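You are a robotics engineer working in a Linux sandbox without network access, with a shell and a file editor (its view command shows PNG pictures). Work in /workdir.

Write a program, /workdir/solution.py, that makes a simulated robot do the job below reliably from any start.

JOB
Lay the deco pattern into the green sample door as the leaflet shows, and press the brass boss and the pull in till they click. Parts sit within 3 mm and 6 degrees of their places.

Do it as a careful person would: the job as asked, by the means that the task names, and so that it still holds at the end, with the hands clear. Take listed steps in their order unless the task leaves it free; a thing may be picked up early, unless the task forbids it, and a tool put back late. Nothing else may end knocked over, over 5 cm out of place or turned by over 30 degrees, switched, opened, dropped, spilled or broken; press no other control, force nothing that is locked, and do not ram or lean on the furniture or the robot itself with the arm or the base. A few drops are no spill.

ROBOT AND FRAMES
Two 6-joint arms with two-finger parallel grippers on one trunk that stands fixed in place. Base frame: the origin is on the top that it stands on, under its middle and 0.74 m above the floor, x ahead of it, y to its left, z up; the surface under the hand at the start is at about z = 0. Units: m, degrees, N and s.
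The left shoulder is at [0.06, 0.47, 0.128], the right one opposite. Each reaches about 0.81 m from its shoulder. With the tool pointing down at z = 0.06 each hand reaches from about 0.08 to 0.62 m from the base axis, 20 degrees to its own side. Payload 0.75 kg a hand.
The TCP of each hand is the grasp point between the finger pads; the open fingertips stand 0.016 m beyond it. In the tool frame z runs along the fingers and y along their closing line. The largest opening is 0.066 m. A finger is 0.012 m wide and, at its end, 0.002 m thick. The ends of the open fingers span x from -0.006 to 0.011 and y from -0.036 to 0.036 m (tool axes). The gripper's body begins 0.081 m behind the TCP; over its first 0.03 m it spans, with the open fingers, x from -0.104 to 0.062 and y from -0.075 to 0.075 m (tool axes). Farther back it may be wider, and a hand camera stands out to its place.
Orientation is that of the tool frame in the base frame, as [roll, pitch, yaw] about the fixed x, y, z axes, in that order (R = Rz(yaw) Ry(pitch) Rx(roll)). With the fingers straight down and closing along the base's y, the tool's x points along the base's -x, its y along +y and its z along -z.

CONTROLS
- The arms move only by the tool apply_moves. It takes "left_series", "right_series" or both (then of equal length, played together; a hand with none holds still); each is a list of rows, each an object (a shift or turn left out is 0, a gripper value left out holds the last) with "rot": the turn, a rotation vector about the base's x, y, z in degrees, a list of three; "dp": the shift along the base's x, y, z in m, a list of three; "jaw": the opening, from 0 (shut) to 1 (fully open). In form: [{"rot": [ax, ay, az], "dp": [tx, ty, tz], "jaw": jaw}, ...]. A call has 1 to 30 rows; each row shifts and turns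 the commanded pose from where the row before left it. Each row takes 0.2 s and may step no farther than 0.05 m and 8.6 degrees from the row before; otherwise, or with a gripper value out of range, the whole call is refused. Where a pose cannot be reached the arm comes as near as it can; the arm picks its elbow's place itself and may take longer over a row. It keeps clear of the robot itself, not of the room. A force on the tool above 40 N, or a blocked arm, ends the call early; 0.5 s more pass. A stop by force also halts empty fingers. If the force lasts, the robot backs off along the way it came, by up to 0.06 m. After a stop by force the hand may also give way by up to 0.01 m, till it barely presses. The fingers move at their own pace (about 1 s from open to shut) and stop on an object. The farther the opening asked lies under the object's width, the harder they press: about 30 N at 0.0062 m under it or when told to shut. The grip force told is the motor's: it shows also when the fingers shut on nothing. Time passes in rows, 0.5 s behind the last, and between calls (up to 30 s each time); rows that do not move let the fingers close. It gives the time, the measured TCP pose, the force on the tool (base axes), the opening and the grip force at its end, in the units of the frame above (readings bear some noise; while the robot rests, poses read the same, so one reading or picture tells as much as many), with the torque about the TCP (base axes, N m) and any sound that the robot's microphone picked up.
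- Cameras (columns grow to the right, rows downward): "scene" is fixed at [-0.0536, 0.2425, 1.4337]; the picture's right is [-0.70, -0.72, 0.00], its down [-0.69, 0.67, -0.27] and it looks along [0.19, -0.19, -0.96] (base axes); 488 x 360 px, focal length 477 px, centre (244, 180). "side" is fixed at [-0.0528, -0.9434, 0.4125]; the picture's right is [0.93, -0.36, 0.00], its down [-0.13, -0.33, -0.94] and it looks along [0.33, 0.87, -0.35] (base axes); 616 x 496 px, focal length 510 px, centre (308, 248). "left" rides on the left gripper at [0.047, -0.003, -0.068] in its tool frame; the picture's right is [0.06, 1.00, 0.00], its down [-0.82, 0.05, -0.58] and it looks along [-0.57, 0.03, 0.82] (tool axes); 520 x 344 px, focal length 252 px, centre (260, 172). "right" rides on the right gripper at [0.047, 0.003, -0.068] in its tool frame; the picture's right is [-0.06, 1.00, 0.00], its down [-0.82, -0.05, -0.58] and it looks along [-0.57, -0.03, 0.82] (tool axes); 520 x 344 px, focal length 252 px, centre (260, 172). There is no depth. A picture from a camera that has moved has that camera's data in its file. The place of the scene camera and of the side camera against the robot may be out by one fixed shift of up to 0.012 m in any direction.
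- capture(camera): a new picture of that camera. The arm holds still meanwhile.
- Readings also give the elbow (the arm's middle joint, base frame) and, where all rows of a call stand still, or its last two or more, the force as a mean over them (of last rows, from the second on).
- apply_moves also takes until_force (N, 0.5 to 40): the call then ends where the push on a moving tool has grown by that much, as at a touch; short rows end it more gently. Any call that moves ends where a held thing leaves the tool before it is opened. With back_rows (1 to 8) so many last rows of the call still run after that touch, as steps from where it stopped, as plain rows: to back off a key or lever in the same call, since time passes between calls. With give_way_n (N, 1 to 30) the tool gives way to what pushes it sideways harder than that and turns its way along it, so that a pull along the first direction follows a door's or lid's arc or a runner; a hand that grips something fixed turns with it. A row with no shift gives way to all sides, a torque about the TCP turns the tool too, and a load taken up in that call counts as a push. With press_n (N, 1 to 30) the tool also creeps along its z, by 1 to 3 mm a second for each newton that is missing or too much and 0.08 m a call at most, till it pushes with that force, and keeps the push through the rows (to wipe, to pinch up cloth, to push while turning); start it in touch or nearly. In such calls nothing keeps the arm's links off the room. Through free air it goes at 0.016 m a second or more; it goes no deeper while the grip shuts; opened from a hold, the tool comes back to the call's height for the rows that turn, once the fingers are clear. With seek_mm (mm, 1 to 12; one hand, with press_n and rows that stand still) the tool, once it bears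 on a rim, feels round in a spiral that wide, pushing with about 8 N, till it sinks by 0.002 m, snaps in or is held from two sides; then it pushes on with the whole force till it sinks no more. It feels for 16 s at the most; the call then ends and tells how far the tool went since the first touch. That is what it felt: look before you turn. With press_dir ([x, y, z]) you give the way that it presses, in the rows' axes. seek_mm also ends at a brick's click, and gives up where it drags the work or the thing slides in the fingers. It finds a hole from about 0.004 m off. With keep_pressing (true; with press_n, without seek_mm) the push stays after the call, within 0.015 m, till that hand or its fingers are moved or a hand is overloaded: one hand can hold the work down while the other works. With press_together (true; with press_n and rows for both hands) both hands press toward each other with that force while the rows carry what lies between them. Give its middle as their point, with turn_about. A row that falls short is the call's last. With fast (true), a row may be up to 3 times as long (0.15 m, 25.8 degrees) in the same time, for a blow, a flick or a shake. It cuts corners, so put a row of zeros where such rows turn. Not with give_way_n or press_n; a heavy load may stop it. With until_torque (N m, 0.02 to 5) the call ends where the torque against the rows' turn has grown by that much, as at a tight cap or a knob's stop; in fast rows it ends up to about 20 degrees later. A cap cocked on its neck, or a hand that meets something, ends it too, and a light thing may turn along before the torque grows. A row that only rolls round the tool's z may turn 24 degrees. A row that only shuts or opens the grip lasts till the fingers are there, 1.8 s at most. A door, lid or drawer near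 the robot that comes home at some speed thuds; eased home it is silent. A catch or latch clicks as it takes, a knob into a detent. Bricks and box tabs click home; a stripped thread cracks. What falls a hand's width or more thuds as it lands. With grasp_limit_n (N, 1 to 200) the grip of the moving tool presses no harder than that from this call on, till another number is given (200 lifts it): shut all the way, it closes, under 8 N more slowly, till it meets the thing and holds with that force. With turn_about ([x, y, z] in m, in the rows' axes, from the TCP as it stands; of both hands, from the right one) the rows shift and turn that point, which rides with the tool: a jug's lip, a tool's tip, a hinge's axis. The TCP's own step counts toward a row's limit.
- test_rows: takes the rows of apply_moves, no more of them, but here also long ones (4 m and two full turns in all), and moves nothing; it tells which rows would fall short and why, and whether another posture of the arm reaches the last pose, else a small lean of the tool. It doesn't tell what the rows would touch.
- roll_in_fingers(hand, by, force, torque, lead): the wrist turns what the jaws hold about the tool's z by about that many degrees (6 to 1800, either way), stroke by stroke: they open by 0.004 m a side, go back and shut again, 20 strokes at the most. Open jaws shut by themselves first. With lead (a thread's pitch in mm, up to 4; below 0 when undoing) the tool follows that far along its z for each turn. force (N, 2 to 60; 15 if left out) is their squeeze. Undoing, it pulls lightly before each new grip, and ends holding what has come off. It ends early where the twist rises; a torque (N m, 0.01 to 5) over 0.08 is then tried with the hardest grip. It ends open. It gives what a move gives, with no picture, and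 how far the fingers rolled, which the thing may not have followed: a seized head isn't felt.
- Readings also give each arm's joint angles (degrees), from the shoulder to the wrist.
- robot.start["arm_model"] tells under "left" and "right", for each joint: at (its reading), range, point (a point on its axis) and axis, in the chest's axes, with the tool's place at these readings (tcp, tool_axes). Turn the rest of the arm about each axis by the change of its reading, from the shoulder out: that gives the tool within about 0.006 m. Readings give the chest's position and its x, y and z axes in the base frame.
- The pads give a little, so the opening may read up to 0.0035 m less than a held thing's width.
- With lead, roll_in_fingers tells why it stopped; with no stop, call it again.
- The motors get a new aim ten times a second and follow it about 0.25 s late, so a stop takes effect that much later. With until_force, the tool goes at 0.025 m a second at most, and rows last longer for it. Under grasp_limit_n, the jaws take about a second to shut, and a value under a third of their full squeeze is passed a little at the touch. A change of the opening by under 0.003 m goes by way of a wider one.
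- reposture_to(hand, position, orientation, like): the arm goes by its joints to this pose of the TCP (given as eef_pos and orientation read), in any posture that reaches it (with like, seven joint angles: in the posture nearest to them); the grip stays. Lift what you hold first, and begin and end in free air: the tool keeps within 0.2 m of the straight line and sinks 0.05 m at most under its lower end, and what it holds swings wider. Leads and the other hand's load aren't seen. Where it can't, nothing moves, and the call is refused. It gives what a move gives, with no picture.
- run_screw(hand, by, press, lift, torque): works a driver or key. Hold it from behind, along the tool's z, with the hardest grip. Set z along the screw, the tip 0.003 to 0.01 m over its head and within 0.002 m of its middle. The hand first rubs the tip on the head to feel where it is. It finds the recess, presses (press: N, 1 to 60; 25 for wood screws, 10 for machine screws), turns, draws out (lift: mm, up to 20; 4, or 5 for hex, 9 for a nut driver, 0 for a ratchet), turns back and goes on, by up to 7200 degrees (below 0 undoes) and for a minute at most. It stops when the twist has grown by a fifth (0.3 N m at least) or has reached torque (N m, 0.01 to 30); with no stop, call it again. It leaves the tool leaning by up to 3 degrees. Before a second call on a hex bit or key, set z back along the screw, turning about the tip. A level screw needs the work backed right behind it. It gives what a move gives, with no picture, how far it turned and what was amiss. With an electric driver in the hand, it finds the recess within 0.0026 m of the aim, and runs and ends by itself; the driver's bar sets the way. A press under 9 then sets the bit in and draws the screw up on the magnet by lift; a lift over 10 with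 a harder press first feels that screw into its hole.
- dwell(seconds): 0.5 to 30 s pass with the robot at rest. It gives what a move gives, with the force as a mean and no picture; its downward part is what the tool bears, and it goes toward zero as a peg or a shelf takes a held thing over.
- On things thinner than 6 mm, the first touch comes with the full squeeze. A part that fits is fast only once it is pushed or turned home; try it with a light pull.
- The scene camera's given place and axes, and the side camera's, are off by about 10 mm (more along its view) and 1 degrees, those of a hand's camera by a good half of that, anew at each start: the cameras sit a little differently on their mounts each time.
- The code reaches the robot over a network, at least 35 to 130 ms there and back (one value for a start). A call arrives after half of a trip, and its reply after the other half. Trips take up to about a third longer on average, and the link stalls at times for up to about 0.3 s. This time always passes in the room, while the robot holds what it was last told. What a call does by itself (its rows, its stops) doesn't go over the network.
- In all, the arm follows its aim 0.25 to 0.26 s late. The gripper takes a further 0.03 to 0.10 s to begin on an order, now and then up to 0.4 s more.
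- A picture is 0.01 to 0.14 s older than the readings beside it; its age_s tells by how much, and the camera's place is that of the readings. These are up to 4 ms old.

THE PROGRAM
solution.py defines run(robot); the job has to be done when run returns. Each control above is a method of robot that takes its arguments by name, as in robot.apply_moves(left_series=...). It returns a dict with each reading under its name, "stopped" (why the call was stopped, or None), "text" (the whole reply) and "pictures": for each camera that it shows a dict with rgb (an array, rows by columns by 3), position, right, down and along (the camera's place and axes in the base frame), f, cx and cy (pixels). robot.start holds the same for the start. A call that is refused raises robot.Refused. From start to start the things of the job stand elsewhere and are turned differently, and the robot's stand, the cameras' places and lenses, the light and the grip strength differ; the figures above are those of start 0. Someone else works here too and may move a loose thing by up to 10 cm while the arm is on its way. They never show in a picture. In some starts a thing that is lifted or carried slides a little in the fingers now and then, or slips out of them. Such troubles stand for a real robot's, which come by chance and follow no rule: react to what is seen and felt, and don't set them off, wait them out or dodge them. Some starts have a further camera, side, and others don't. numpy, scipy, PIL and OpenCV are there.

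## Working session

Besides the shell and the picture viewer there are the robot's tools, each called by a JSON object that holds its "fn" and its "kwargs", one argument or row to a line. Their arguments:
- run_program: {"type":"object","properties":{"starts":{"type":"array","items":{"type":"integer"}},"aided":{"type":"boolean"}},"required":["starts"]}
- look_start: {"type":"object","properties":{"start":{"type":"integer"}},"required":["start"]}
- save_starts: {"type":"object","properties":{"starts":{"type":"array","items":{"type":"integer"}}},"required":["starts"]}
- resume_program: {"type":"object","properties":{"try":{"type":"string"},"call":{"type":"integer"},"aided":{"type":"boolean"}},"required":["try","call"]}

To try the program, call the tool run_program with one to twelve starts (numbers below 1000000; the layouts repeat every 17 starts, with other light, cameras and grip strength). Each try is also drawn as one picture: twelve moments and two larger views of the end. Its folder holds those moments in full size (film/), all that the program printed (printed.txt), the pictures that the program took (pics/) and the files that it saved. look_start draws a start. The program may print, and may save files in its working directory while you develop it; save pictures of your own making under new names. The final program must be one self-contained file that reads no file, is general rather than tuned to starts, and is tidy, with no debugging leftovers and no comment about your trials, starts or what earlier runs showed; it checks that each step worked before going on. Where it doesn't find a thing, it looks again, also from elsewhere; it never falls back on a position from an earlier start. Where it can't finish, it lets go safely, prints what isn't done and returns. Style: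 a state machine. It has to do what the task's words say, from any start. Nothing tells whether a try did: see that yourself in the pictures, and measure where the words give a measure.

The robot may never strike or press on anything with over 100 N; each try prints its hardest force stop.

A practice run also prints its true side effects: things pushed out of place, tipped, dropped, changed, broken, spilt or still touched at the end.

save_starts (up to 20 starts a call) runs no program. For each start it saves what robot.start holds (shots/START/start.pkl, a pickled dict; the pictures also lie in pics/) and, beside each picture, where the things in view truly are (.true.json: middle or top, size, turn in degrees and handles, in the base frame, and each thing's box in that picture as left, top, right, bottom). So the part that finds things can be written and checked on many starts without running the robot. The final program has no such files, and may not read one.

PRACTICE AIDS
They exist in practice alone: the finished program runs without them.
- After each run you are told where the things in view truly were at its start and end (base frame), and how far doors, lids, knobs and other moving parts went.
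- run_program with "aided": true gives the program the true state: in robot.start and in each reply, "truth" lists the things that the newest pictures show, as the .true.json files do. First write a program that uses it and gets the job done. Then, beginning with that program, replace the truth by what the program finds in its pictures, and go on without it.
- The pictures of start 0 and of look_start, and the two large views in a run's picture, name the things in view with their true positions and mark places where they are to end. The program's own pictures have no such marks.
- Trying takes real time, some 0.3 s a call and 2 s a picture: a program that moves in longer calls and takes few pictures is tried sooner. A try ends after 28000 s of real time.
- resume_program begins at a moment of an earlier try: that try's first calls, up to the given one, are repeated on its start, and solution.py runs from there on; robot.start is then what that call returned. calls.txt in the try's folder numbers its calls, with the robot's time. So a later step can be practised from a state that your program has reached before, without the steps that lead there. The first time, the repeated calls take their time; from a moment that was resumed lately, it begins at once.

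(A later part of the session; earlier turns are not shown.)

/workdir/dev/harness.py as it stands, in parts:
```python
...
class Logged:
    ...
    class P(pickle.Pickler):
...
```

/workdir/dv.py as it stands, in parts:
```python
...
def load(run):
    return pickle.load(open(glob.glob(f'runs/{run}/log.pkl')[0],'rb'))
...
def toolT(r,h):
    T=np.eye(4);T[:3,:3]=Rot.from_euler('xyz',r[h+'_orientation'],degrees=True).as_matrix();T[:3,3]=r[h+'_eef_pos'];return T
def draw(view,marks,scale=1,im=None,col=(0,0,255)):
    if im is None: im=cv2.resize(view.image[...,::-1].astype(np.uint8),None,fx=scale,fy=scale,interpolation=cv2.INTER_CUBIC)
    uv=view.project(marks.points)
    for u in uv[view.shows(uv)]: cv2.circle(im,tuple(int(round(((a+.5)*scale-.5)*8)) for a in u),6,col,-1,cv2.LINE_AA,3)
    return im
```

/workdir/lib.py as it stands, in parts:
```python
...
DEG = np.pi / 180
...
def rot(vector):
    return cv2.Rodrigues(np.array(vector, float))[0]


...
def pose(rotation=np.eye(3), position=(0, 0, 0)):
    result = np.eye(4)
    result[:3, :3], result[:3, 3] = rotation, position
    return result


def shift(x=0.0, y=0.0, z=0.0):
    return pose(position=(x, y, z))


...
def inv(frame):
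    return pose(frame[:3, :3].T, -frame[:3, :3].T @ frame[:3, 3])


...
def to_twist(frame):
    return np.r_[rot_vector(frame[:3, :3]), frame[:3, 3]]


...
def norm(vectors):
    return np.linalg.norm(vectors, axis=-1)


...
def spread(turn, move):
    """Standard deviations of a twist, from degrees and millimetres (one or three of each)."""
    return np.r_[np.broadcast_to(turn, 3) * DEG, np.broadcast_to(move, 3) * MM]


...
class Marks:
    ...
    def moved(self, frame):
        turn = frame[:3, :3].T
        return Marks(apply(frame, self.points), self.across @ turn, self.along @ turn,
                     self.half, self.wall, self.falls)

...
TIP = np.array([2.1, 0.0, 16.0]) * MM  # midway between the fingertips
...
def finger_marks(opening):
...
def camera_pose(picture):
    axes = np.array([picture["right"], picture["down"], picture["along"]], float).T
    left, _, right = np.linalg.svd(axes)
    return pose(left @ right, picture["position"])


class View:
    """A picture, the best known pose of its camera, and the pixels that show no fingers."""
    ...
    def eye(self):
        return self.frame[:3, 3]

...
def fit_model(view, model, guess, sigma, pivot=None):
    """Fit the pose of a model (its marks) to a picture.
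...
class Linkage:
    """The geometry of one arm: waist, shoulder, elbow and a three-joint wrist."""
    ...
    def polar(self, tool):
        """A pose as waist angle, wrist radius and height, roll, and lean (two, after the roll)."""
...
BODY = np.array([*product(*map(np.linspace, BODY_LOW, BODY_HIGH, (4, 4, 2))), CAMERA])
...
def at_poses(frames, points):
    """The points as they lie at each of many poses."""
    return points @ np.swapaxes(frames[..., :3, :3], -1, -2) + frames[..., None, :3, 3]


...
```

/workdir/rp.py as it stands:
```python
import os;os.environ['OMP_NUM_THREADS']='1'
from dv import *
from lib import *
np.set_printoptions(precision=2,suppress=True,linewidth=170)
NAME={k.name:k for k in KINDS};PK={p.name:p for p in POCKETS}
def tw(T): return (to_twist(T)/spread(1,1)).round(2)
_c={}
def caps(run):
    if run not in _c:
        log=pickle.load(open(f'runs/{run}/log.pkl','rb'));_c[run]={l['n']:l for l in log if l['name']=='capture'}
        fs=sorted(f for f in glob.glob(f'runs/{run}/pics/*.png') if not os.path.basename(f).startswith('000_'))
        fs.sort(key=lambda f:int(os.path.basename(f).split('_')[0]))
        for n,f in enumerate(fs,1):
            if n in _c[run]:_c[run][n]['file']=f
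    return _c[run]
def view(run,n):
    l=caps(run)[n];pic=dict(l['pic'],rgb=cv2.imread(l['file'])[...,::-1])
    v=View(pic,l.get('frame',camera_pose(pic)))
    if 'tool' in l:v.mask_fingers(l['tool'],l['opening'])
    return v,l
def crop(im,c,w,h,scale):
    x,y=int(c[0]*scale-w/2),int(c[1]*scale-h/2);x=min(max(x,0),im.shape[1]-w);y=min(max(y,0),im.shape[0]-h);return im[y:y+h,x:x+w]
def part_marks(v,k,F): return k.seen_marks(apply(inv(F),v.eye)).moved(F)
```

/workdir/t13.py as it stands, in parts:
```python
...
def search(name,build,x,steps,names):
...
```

```bash
cd /workdir && cat > t39.py <<'E'
from rp import *
import glob
out=[]
for d in sorted(glob.glob('shots/*'),key=lambda d:int(d.split('/')[1])):
    st=pickle.load(open(d+'/start.pkl','rb'));o=d[6:]
    for s in('left','right'):
        pic=st['pictures'][s];rd=toolT(st,s);given=inv(rd)@camera_pose(pic);v=View(pic,given)
        f=fit_model(v,finger_marks(st[s+'_grip_width']),np.eye(4),spread(0.6,[5,4,7]),pivot=shift(*given[:3,3]))
        e=to_twist(shift(*-TIP)@f.frame@shift(*TIP))/spread(1,1)
        o+=' | %.2f %s f%.0f'%(f.quality,e.round(1),pic['f'])
        if d=='shots/35': out.append(draw(v,finger_marks(st[s+'_grip_width']).moved(f.frame),1.4))
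    print(o)
cv2.imwrite('v/a.png',np.hstack(out))
E
python t39.py | tr -s ' '
```

```text
0 | 0.96 [-0.3 -0.3 -0.5 7.5 7.3 -2.1] f252 | 0.95 [ -0. -0. -0.1 9.4 -0.7 -11.8] f252
1 | 0.83 [ 0.1 0.2 0.3 2.3 -2.2 -1.1] f252 | 0.99 [-0.2 0.1 0.1 0.1 -5.6 -1.5] f252
2 | 0.98 [-0.3 0. 0.9 9.6 1.4 1.5] f252 | 0.98 [-0.3 0.3 0.1 8.7 -2.1 -2.9] f252
3 | 0.97 [ 0.5 0.2 -0.1 3.5 1.3 -10.2] f252 | 0.87 [ 0.4 -0.1 -0.5 -8.1 -2.6 2.9] f252
4 | 0.98 [ 0.1 0.1 0.2 -11.6 2.7 11.6] f252 | 0.80 [-0.5 0.1 0.3 0.1 -3. 5. ] f252
5 | 0.95 [ 0.2 0.7 -0.4 3.1 9.2 -5.4] f252 | 0.95 [ 0.1 0.1 -0.1 -6. -5.1 7.9] f252
6 | 0.97 [ 0.1 -0.3 0.6 3.7 -2.6 2.3] f252 | 0.73 [ 0.1 0.2 -0.3 -4.4 0.1 11.2] f252
7 | 0.93 [ -0. -0.1 0.4 -10. 4.5 -0.4] f252 | 0.96 [-0.4 -0. 0.3 -0.8 0.2 4.7] f252
8 | 0.88 [ 0.3 0.1 0.3 1.3 -4.4 8.1] f252 | 0.71 [-0.1 0.1 -0.7 -1.4 8.4 8.5] f252
9 | 0.98 [ 0.2 0.1 -0.4 2. -0.2 -10.8] f252 | 0.86 [-0.6 0.1 -0. -1.3 1.9 6.6] f252
10 | 0.95 [-0.1 -0.1 0.5 -3.5 -1.3 -1. ] f252 | 0.76 [-0.1 0.1 0.4 2.2 0.3 5.9] f252
11 | 0.97 [ 0.4 -0.1 -0. 0.9 1.9 -3.7] f252 | 0.90 [-0. -0.4 -0.7 4.1 2.1 -6.9] f252
12 | 0.95 [ 0.1 0. 0.3 7.6 4.1 -8. ] f252 | 0.95 [-0.2 0.2 -0.1 -3.6 -0.4 1.6] f252
13 | 0.96 [ 0.3 -0.1 0.1 2.7 -1.3 2.6] f252 | 0.80 [ 0.4 -0.2 -0.5 3.9 -5.2 -9.2] f252
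14 | 0.74 [ 0.1 -0.1 0.4 12.2 -0.3 -9. ] f252 | 0.91 [-0.1 0.3 0. -2.1 -2. 2.2] f252
15 | 0.93 [ 0. -0. 0.2 -2.1 -1.4 10.1] f252 | 0.97 [ 0.2 -0.1 -0.2 2.5 -6.1 0.1] f252
16 | 0.96 [ 0.2 0. 0.4 4.3 -3.6 -2.8] f252 | 0.80 [-0.4 0.3 -0.6 6. 0.5 4. ] f252
17 | 0.98 [ 0.4 0.2 -0.2 -6.3 -6. 8.5] f252 | 0.97 [-0.5 0.3 -0.5 2.1 5. -2.2] f252
30 | 0.96 [ 0. 0.1 -0.2 9.4 -6.2 -7.2] f252 | 0.87 [-0.1 0.2 -0.3 6.7 -1.5 -2.6] f252
35 | 0.51 [ 0.3 -0. -0.9 8.4 -1. 1.6] f252 | 0.97 [-0.1 0. 0. 0.9 -5.9 3.2] f252
100 | 0.97 [ 0.2 0. 0.5 -2.2 0.7 1.3] f252 | 0.90 [-0.2 0.5 0.2 0.5 -0.9 6.6] f252
101 | 0.94 [ 0.4 0.2 0.8 1.6 -7.9 3.5] f252 | 0.86 [-0. -0.3 -0.4 -7.3 2. 9.8] f252
102 | 0.97 [0. 0.4 0.4 2.6 2.4 3.7] f252 | 0.97 [-0.6 0.3 0. 3.7 4.1 -6.9] f252
103 | 0.93 [ 0.1 0.3 -0.3 0.1 -2.8 5.9] f252 | 0.98 [-0.3 0.1 -0.3 -5.4 2.6 -1.4] f252
104 | 0.96 [ 0.2 -0.6 0.4 -8.7 -0.6 9.6] f252 | 0.97 [-0.3 0.2 -0.1 1.9 2.8 -3.3] f252
105 | 0.84 [ 0.1 0.2 0.2 4.6 0.8 -6.1] f252 | 0.95 [-0.1 0.1 0.1 1.7 -4.3 -2.2] f252
106 | 0.90 [ 0.1 -0.1 0.2 9.1 -2.3 -3.7] f252 | 0.98 [-0.2 -0.2 -0.3 0. -1.6 4. ] f252
107 | 0.85 [-0.2 0.2 0.1 6.6 -2.7 -1.3] f252 | 0.79 [-0.5 0.3 0.3 7.3 1. 0.9] f252
108 | 0.98 [ 0.2 0.5 -0.1 -0.5 1. 1.6] f252 | 0.88 [-0. 0.2 -0. -0.7 1.5 2.3] f252
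109 | 0.76 [-0.3 0.2 0. 12.7 0.9 -5.2] f252 | 0.90 [-0.2 -0. 0.3 2.9 -0.3 3.4] f252
110 | 0.94 [ 0. 0.1 0. -8.9 3.1 11.6] f252 | 0.82 [-0.3 0.3 -0. 2.9 0.7 -1.4] f252
111 | 0.98 [ 0.2 -0.2 0.2 1.5 -3.4 -9.2] f252 | 0.88 [-0.3 0.1 0.2 3.7 5.2 2.6] f252
112 | 0.97 [-0.2 0.5 -0.4 1.1 -1. 6.6] f252 | 0.80 [-0.4 -0.3 -0. -3.1 -0.9 1.2] f252
113 | 0.99 [-0.2 0. -0.1 -3.9 3.3 8.2] f252 | 0.88 [-0.3 0.2 -0.3 6.4 -3.5 -1.6] f252
114 | 0.98 [ 0.3 -0.1 0.7 -5.4 0.5 5. ] f252 | 0.95 [-0.1 0.4 0.1 5. 1.7 -4.7] f252
115 | 0.95 [-0.1 -0.2 0.8 -4.1 1.7 2.3] f252 | 0.79 [-0.1 0.3 -0.1 2.6 2.4 1.5] f252
116 | 0.96 [ 0.4 -0.1 -0.2 5.2 2.1 -1. ] f252 | 0.80 [-0.2 0.2 -0.1 1.9 2.8 3.2] f252
```

View /workdir/v/a.png

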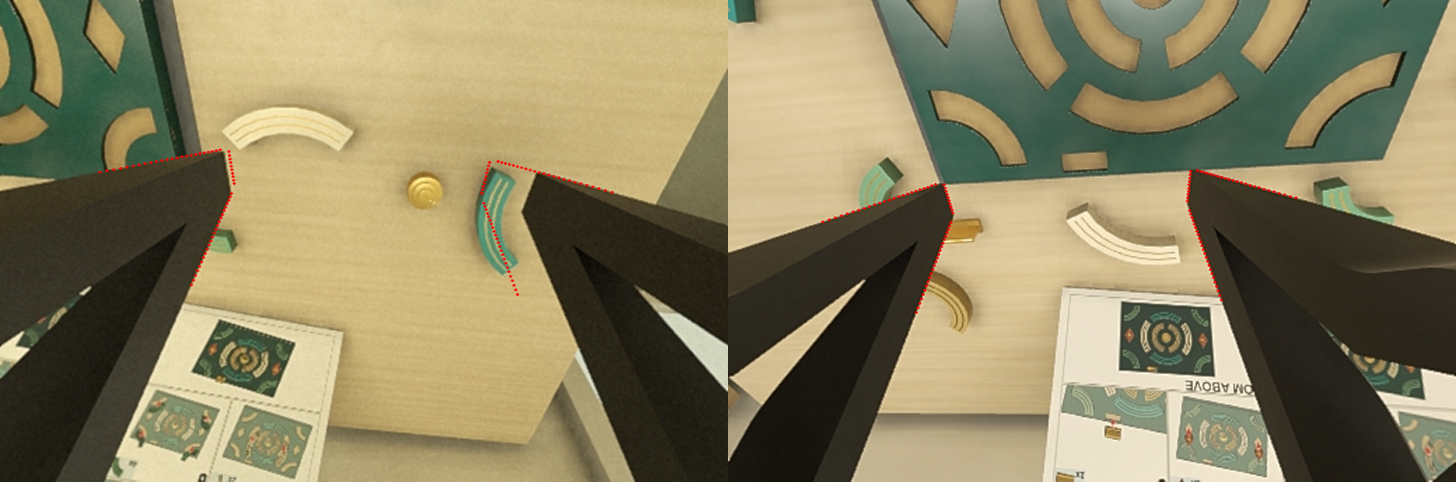

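```bash
cd /workdir && cat > t40.py <<'E'
from rp import *
import glob
st=pickle.load(open('shots/0/start.pkl','rb'));LK={s:Linkage(st,s) for s in('left','right')}
D=[]
for f in sorted(glob.glob('runs/01[123]*/log.pkl')):
    if 'start35' in f: continue
    log=pickle.load(open(f,'rb'));last={}
    for l in log:
        r=l['r']
        if l['name']=='apply_moves':
            for s in LK:
                if s+'_eef_pos' in r: last[s]=toolT(r,s)
        if l['name']=='test_rows' and last:
            s='left' if 'left_series' in l['kw'] else 'right';T=last[s].copy();P=[]
            for row in l['kw'][s+'_series']:
                T=pose(rot(np.array(row['rot'])*DEG)@T[:3,:3],T[:3,3]+row['dp']);P.append(T)
            msg=' '.join(f'{k} {v}' for k,v in r.items() if 'fall short' in k)
            m=re.search(r'\(row (\d+): the arm would meet[^;]*; short by ([\d.]+)',msg)
            if m: D.append((f[5:17],s,P[int(m[1])-1],float(m[2]),len(P)-int(m[1])))
            elif not msg: D+=[(f[5:17],s,p,0,0) for p in P]
pickle.dump(D,open('/tmp/t40.pkl','wb'))
seen=set()
for run,s,T,short,k in D:
    p=LK[s].polar(T);sg=1 if s=='left' else -1
    if short:
        o='%s %s tcp %s waist %.0f r %.3f h %.3f roll %.0f sway %.0f lean %.0f'%(run,s[0],T[:3,3],sg*p[0]/DEG,p[1],p[2],sg*p[3]/DEG,sg*p[4]/DEG,p[5]/DEG)
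        if o not in seen: print(o,short,k);seen.add(o)
print(len(D))
for run,s,T,short,k in D:
    p=LK[s].polar(T);sg=1 if s=='left' else -1
    if not short and p[1]<.205 and p[2]<.13: print('ok',run,s[0],T[:3,3],'waist %.0f r %.3f h %.3f roll %.0f sway %.0f lean %.0f'%(sg*p[0]/DEG,p[1],p[2],sg*p[3]/DEG,sg*p[4]/DEG,p[5]/DEG))
print(LK['left'].__dict__)
E
python t40.py > /tmp/t40.out; grep -v ^ok /tmp/t40.out | cut -c1-150 | head -50; grep ^ok /tmp/t40.out | sort -k10 | awk 'NR%4==0' | head -24
```

```text
011_start2/l l tcp [0.23 0.47 0.02] waist 11 r 0.178 h 0.087 roll -119 sway 0 lean -8 0.028 0
011_start2/l l tcp [0.23 0.48 0.02] waist 21 r 0.196 h 0.078 roll -129 sway 1 lean -18 0.025 0
011_start2/l l tcp [0.22 0.45 0.02] waist 9 r 0.200 h 0.077 roll 41 sway -0 lean 19 0.024 0
011_start2/l r tcp [ 0.07 -0.31  0.02] waist -89 r 0.165 h 0.091 roll 92 sway 1 lean -2 0.014 0
011_start2/l r tcp [ 0.07 -0.31  0.05] waist -77 r 0.169 h 0.120 roll 81 sway 2 lean 7 0.009 1
011_start2/l r tcp [ 0.07 -0.31  0.03] waist -103 r 0.172 h 0.092 roll 106 sway 0 lean -13 0.027 0
011_start2/l r tcp [ 0.08 -0.31  0.05] waist -64 r 0.181 h 0.111 roll 68 sway 3 lean 18 0.007 1
011_start5/l r tcp [ 0.21 -0.51  0.02] waist 15 r 0.146 h 0.093 roll -36 sway 0 lean -2 0.024 0
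011_start5/l r tcp [ 0.14 -0.32  0.02] waist -59 r 0.163 h 0.093 roll 103 sway -2 lean 2 0.024 0
011_start5/l r tcp [ 0.15 -0.32  0.05] waist -46 r 0.161 h 0.119 roll 90 sway -2 lean 11 0.006 1
011_start5/l r tcp [ 0.14 -0.32  0.02] waist -72 r 0.174 h 0.091 roll 115 sway -2 lean -8 0.008 0
011_start5/l r tcp [ 0.14 -0.32  0.02] waist -57 r 0.190 h 0.091 roll 101 sway 6 lean 1 0.005 0
011_start5/l r tcp [ 0.15 -0.32  0.02] waist -46 r 0.188 h 0.088 roll 91 sway 6 lean 11 0.016 0
011_start6/l r tcp [ 0.22 -0.51  0.05] waist 11 r 0.173 h 0.123 roll 74 sway 3 lean -3 0.01 1
011_start6/l r tcp [ 0.22 -0.51  0.02] waist 12 r 0.172 h 0.096 roll -46 sway 1 lean 3 0.016 0
011_start6/l r tcp [ 0.22 -0.52  0.05] waist 14 r 0.174 h 0.124 roll -108 sway -3 lean 1 0.011 1
011_start6/l r tcp [ 0.22 -0.52  0.05] waist 24 r 0.186 h 0.121 roll 61 sway 3 lean 8 0.009 1
011_start8/l r tcp [ 0.13 -0.34  0.03] waist -74 r 0.178 h 0.095 roll -43 sway -1 lean 14 0.027 0
011_start8/l r tcp [ 0.13 -0.34  0.03] waist -81 r 0.207 h 0.086 roll -36 sway -0 lean 24 0.004 0
011_start8/l r tcp [ 0.14 -0.35  0.08] waist -41 r 0.200 h 0.141 roll 43 sway 4 lean 21 0.011 2
011_start8/l r tcp [ 0.13 -0.35  0.08] waist -52 r 0.171 h 0.151 roll 54 sway 4 lean 10 0.013 2
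011_start8/l r tcp [ 0.14 -0.35  0.08] waist -55 r 0.178 h 0.151 roll -62 sway -10 lean 3 0.008 2
011_start8/l r tcp [ 0.13 -0.34  0.06] waist -58 r 0.199 h 0.120 roll 60 sway 12 lean 10 0.026 1
011_start8/l r tcp [ 0.13 -0.34  0.08] waist -71 r 0.187 h 0.151 roll 73 sway 12 lean -2 0.005 2
011_start8/l r tcp [ 0.13 -0.34  0.03] waist -68 r 0.199 h 0.093 roll -51 sway -9 lean 13 0.01 0
011_start8/l r tcp [ 0.12 -0.34  0.06] waist -84 r 0.160 h 0.121 roll -32 sway 8 lean 14 0.022 1
011_start8/l r tcp [ 0.15 -0.35  0.08] waist -35 r 0.226 h 0.127 roll 36 sway 3 lean 29 0.009 2
013_start16/ l tcp [0.09 0.33 0.05] waist -72 r 0.143 h 0.122 roll -30 sway -3 lean -3 0.008 1
013_start17/ r tcp [ 0.08 -0.32  0.05] waist -84 r 0.151 h 0.123 roll 98 sway -0 lean -0 0.028 1
013_start17/ r tcp [ 0.08 -0.32  0.05] waist -68 r 0.150 h 0.121 roll 82 sway -1 lean 10 0.022 1
013_start17/ r tcp [ 0.07 -0.32  0.05] waist -99 r 0.164 h 0.120 roll 112 sway 0 lean -10 0.026 1
013_start17/ r tcp [ 0.11 -0.32  0.02] waist -71 r 0.156 h 0.096 roll -117 sway 0 lean -1 0.04 0
013_start17/ r tcp [ 0.11 -0.32  0.03] waist -60 r 0.175 h 0.094 roll -128 sway 1 lean -11 0.033 0
013_start17/ r tcp [ 0.11 -0.32  0.02] waist -75 r 0.184 h 0.094 roll -113 sway -8 lean -1 0.016 0
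013_start17/ r tcp [ 0.1  -0.32  0.02] waist -87 r 0.173 h 0.092 roll -102 sway -8 lean 9 0.024 0
013_start17/ r tcp [ 0.11 -0.32  0.03] waist -65 r 0.199 h 0.092 roll -122 sway -8 lean -11 0.007 0
013_start17/ r tcp [ 0.11 -0.32  0.03] waist -52 r 0.198 h 0.085 roll -136 sway 1 lean -21 0.022 0
013_start17/ r tcp [ 0.1  -0.32  0.02] waist -85 r 0.145 h 0.094 roll -104 sway -0 lean 9 0.045 0
013_start20/ l tcp [0.2  0.41 0.02] waist -23 r 0.155 h 0.093 roll 34 sway -0 lean 2 0.024 0
013_start20/ r tcp [ 0.22 -0.43  0.05] waist -11 r 0.168 h 0.124 roll -66 sway -0 lean -1 0.005 1
013_start30/ r tcp [ 0.23 -0.41  0.02] waist -20 r 0.178 h 0.096 roll -46 sway 0 lean -0 0.006 0
013_start32/ l tcp [0.22 0.44 0.06] waist -6 r 0.166 h 0.127 roll 80 sway 0 lean 3 0.005 1
013_start32/ l tcp [0.22 0.44 0.03] waist -5 r 0.166 h 0.099 roll -40 sway -3 lean -2 0.012 0
013_start32/ l tcp [0.22 0.44 0.03] waist -4 r 0.167 h 0.099 roll -101 sway -1 lean -4 0.028 0
013_start32/ l tcp [0.23 0.45 0.03] waist 7 r 0.179 h 0.096 roll 68 sway -0 lean 13 0.011 0
013_start36/ r tcp [ 0.07 -0.31  0.02] waist -89 r 0.165 h 0.091 roll 92 sway 1 lean -2 0.022 0
013_start36/ r tcp [ 0.07 -0.31  0.05] waist -76 r 0.169 h 0.120 roll 80 sway 3 lean 8 0.008 1
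013_start36/ r tcp [ 0.07 -0.31  0.03] waist -102 r 0.171 h 0.092 roll 105 sway 0 lean -13 0.028 0
013_start36/ r tcp [ 0.08 -0.32  0.05] waist -63 r 0.181 h 0.110 roll 67 sway 3 lean 18 0.006 1
013_start5/l r tcp [ 0.21 -0.51  0.02] waist 15 r 0.146 h 0.095 roll -36 sway 0 lean -3 0.026 0
ok 013_start31/ l [0.24 0.41 0.02] waist -23 r 0.163 h 0.090 roll 30 sway -0 lean -9
ok 013_start5/l l [0.13 0.31 0.02] waist -70 r 0.174 h 0.091 roll 7 sway 3 lean 1
ok 013_start16/ l [0.09 0.32 0.02] waist -78 r 0.179 h 0.091 roll -23 sway -3 lean 8
ok 011_start7/l l [0.17 0.28 0.05] waist -58 r 0.181 h 0.120 roll -11 sway -1 lean -12
ok 013_start29/ l [0.15 0.32 0.05] waist -63 r 0.185 h 0.122 roll 82 sway 3 lean -1
ok 013_start7/l l [0.17 0.27 0.03] waist -58 r 0.189 h 0.093 roll -11 sway -1 lean -12
ok 011_start1/l l [0.24 0.4  0.02] waist -25 r 0.192 h 0.091 roll -51 sway 3 lean 2
ok 011_start2/l l [0.08 0.28 0.02] waist -86 r 0.194 h 0.089 roll 14 sway 1 lean -0
ok 011_start4/l l [0.04 0.27 0.05] waist -93 r 0.195 h 0.121 roll -9 sway -2 lean -1
ok 011_start4/l l [0.04 0.27 0.02] waist -93 r 0.199 h 0.093 roll -9 sway -2 lean -1
ok 011_start6/l l [0.26 0.37 0.05] waist -15 r 0.201 h 0.120 roll -51 sway -3 lean -14
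ok 011_start7/l l [0.08 0.26 0.02] waist -83 r 0.205 h 0.095 roll 65 sway -2 lean 1
ok 013_start29/ r [ 0.21 -0.45  0.05] waist -9 r 0.153 h 0.119 roll -10 sway 1 lean -0
ok 013_start7/l r [ 0.21 -0.56  0.05] waist 36 r 0.167 h 0.125 roll 8 sway -3 lean -2
ok 011_start6/l r [ 0.18 -0.36  0.05] waist -45 r 0.173 h 0.123 roll -19 sway 2 lean 2
ok 011_start5/l r [ 0.21 -0.5   0.02] waist 8 r 0.177 h 0.090 roll -28 sway 0 lean 8
ok 013_start17/ r [ 0.21 -0.36  0.02] waist -37 r 0.186 h 0.092 roll -73 sway 0 lean -0
ok 011_start5/l r [ 0.25 -0.43  0.05] waist -11 r 0.191 h 0.122 roll -41 sway 0 lean -3
ok 011_start5/l r [ 0.14 -0.32  0.02] waist -58 r 0.193 h 0.091 roll 102 sway 6 lean 1
ok 011_start5/l r [ 0.14 -0.32  0.05] waist -58 r 0.194 h 0.119 roll 102 sway 6 lean 1
ok 013_start36/ r [ 0.07 -0.31  0.02] waist -89 r 0.195 h 0.092 roll 93 sway 9 lean -3
ok 011_start2/l r [ 0.2  -0.34  0.02] waist -45 r 0.196 h 0.094 roll 49 sway 2 lean -1
ok 013_start7/l r [ 0.25 -0.39  0.02] waist -22 r 0.198 h 0.095 roll 129 sway 0 lean 3
ok 011_start5/l r [ 0.14 -0.32  0.02] waist -68 r 0.199 h 0.089 roll 111 sway 6 lean -8
```

```bash
cd /workdir && cat > t41.py <<'E'
from rp import *
st=pickle.load(open('shots/0/start.pkl','rb'));LK={s:Linkage(st,s) for s in('left','right')}
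D=[d for d in pickle.load(open('/tmp/t40.pkl','rb')) if LK[d[1]].polar(d[2])[1]<.26 and LK[d[1]].polar(d[2])[2]<.2]
T=np.array([shift(*-LK[d[1]].shoulder*[1,1,0])@d[2] for d in D]);bad=np.array([d[3]>0 for d in D]);print(len(D),bad.sum())
res=[]
for x0,x1,y,z in product((-.104,-.05,0),(0,.02,.04,.062,.09),(.05,.075,.1,.12),(-.04,-.08,-.11,-.14)):
    P=at_poses(T,np.array([(x,s*y,z) for x in(x0,x1) for s in(1,-1)]+[(x,0,z) for x in(x0,x1)]))
    for zc in (.1,.13,.16,1):
        c=np.hypot(norm(P[...,:2]),np.maximum(P[...,2]-zc,0)).min(1)
        th=np.sort(c[bad]);e=[((c[bad]>t).sum()+(c[~bad]<=t).sum(),t) for t in th];res.append((*min(e),x0,x1,y,z,zc))
for r in sorted(res)[:8]:print(np.round(r,3))
P=at_poses(T,BODY);c=norm(P[...,:2]).min(1);print(np.percentile(c[bad],[5,50,95,100])*1000,np.percentile(c[~bad],[0,1,5,10])*1000)
E
python t41.py
```

```text
2114 102
[15.    0.1  -0.05  0.04  0.07 -0.08  0.16]
[16.    0.1  -0.05  0.04  0.07 -0.08  0.13]
[20.    0.12  0.    0.02  0.05 -0.08  0.13]
[21.    0.1  -0.05  0.04  0.07 -0.08  0.1 ]
[21.    0.1  -0.05  0.04  0.07 -0.11  0.16]
[22.    0.12 -0.05  0.02  0.05 -0.08  0.13]
[22.    0.12 -0.05  0.02  0.05 -0.11  0.16]
[23.    0.1  -0.05  0.04  0.07 -0.11  0.13]
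[ 59.44  79.43  91.2  102.97] [65.2  76.15 83.65 92.29]
```

```bash
cd /workdir && grep -A40 'choose\] call 490 ' runs/013_start30/notes.txt | grep -v loose | head -18 | cut -c1-220; tail -32 runs/013_start30/notes.txt | grep -v "True 0" | cut -c1-200; python - <<'E'
import glob,re,numpy as np,collections
A=collections.defaultdict(list)
for f in glob.glob('runs/01[13]*/notes.txt'):
    if 'start35' in f: continue
    k=None
    for l in open(f):
        if l.startswith('====='):k=l.split('->')[1].split(' (')[0].split()[-2]
        m=re.search(r'after \[(.*?)\] \[(.*?)\] ([\d.]+) clicked \w+ (.*)',l)
        if m:
            b,a=map(float,m[2].split());tz=re.findall(r'-?\d+\.',m[4]);A[k].append((b,a,float(m[3]),float(tz[2]) if tz else 0,*map(float,m[1].split())))
np.set_printoptions(precision=2,suppress=True,linewidth=150)
for k,a in A.items():
    a=np.array(a);print(k,len(a),'beside',np.sort(a[:,0])[[len(a)//2,-4,-3,-2,-1]],'above',np.sort(a[:,1])[[len(a)//2,-4,-3,-2,-1]],'tilt',np.sort(np.hypot(a[:,4],a[:,5]))[[len(a)//2,-4,-3,-2,-1]],'q',np.sort(a[:,2])[:2],collections.Counter(a[:,3]))
E
```

```text
[choose] call 490 t=709 cpu=140
===== right orange diamond -> orange diamond (right) cost 1.4 at (232, -410, 8, 'tilt 0', 0.23) lean 0 sway 0  polar [ 0.95  0.42  0.11 -1.48]
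[approach] call 490 t=709 cpu=140
[grasp] call 494 t=713 cpu=141
  shut True 26.4
[carry] call 501 t=720 cpu=141
[insert] call 504 t=725 cpu=141
  p171 rel [-0.9  -0.64  0.12  2.99 -0.19 37.73] off 5.39 drop 34.7 top 38.0 held [-0.1 -0.   0.   0.1 -0.6 -0.4] q [0.79, 0.8, 0.78] 253 tz 64.0
  p172 rel [-0.81 -0.18 -0.09 -0.01  1.76 12.91] off 1.41 drop 9.9 top 13.1 held [-0.2 -0.4 -0.1  0.1 -0.5 -0.1] q [0.81, 0.81, 0.81] 201 tz 39.0
  p173 rel [ 0.43 -0.62 -0.35  0.18  1.   12.61] off 1.52 drop 9.6 top 12.9 held [-0.3 -0.5 -0.   0.2 -0.5 -0. ] q [0.82, 0.83, 0.83] 192 tz 38.0
  p174 rel [ 0.75 -1.04  0.87  3.75  2.16  9.04] off 3.57 drop 5.9 top 9.5 held [-0.3 -0.6  0.   0.2 -0.4  0. ] q [0.84, 0.84, 0.82] 199 tz 37.0
  p175 rel [ 0.98 -0.78 -0.29 -0.05  1.5  14.17] off 1.65 drop 11.1 top 14.5 held [-0.3 -0.6  0.1  0.2 -0.4  0.1] q [0.82, 0.82, 0.8] 200 tz 41.0
  p176 rel [-0.24 -0.11 -0.14 -0.64 -0.27  1.47] off 0.49 drop -1.5 top 1.5 held [-0.2 -0.5  0.1  0.2 -0.4  0. ] q [0.85, 0.85, 0.81] 172 tz 29.0
[release] call 515 t=738 cpu=142
[check] call 517 t=742 cpu=142
>> The orange diamond (right) is in.
  p177 after [-0.72 -0.18 -0.15 -1.11 -0.19 -1.86] [ 1.17 -1.66] 0.8 clicked False (array([ 297., -126.,   27.]), 90.0, 13)
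[choose] call 519 t=743 cpu=142
[press] call 544 t=775 cpu=145
[release] call 544 t=775 cpu=145
[check] call 546 t=778 cpu=145
>> The brass tab pull (far edge) is in.
  p188 after [-0.39 -0.16 -0.1  -0.17  0.2   0.46] [0.3  0.55] 0.92 clicked True (array([413., -42.,  31.]), 90.0, 0)
[choose] call 548 t=779 cpu=145
[inspect] call 548 t=779 cpu=145
  p189 inspect long teal arc False 0.83 167 [3.28 0.64]
  p189 inspect long cream arc False 0.80 120 [2.11 0.98]
  p189 inspect short green arc False 0.74 50 [2.41 0.57]
  p189 inspect short green arc False 0.00 0 [0. 0.]
  p189 inspect short green arc False 0.75 71 [2.34 0.88]
  p189 inspect orange diamond False 0.00 0 [0. 0.]
  p190 inspect short green arc False 0.00 0 [0. 0.]
[check] call 562 t=816 cpu=150
>> The short green arc (far left) is in.
  p191 after [-0.2   0.34 -0.52  0.08  0.5  -1.49] [ 0.88 -1.22] 0.88 clicked False (array([381., 137.,  25.]), 134.0, 0)
[choose] call 564 t=818 cpu=150
[inspect] call 564 t=818 cpu=150
[finish] call 564 t=818 cpu=150
>> The pattern is complete.
brass 11 beside [0.23 0.36 0.46 0.48 0.57] above [0.64 0.87 0.88 1.04 1.27] tilt [1.17 1.31 1.31 1.37 1.87] q [0.71 0.71] Counter({np.float64(27.0): 11})
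half 22 beside [1.26 1.6  1.7  1.87 1.88] above [-0.94 -0.74 -0.73 -0.68 -0.6 ] tilt [1.06 1.29 1.34 1.36 1.49] q [0.79 0.79] Counter({np.float64(25.0): 22})
teal 21 beside [1.11 1.99 2.01 2.04 2.14] above [-0.08  0.68  0.74  0.84  2.  ] tilt [0.63 0.97 1.   1.11 1.21] q [0.76 0.78] Counter({np.float64(25.0): 21})
cream 22 beside [0.9  1.12 1.13 1.34 1.56] above [-0.4   0.54  0.6   1.45  1.91] tilt [0.76 1.03 1.08 1.09 1.35] q [0.77 0.79] Counter({np.float64(25.0): 22})
green 44 beside [0.72 1.83 1.94 2.16 2.51] above [-0.54  1.49  1.55  1.65  2.  ] tilt [0.58 1.29 1.55 1.56 1.63] q [0.72 0.76] Counter({np.float64(25.0): 44})
orange 22 beside [0.56 1.27 1.32 1.58 1.8 ] above [-1.24 -0.62 -0.6  -0.43  0.56] tilt [0.34 0.83 0.86 0.89 1.52] q [0.8  0.82] Counter({np.float64(25.0): 21, np.float64(27.0): 1})
tab 28 beside [0.85 1.35 1.41 1.54 1.78] above [-0.27  2.41  2.41  2.59  2.64] tilt [0.42 0.99 1.   1.16 1.4 ] q [0.77 0.78] Counter({np.float64(25.0): 17, np.float64(31.0): 11})
```

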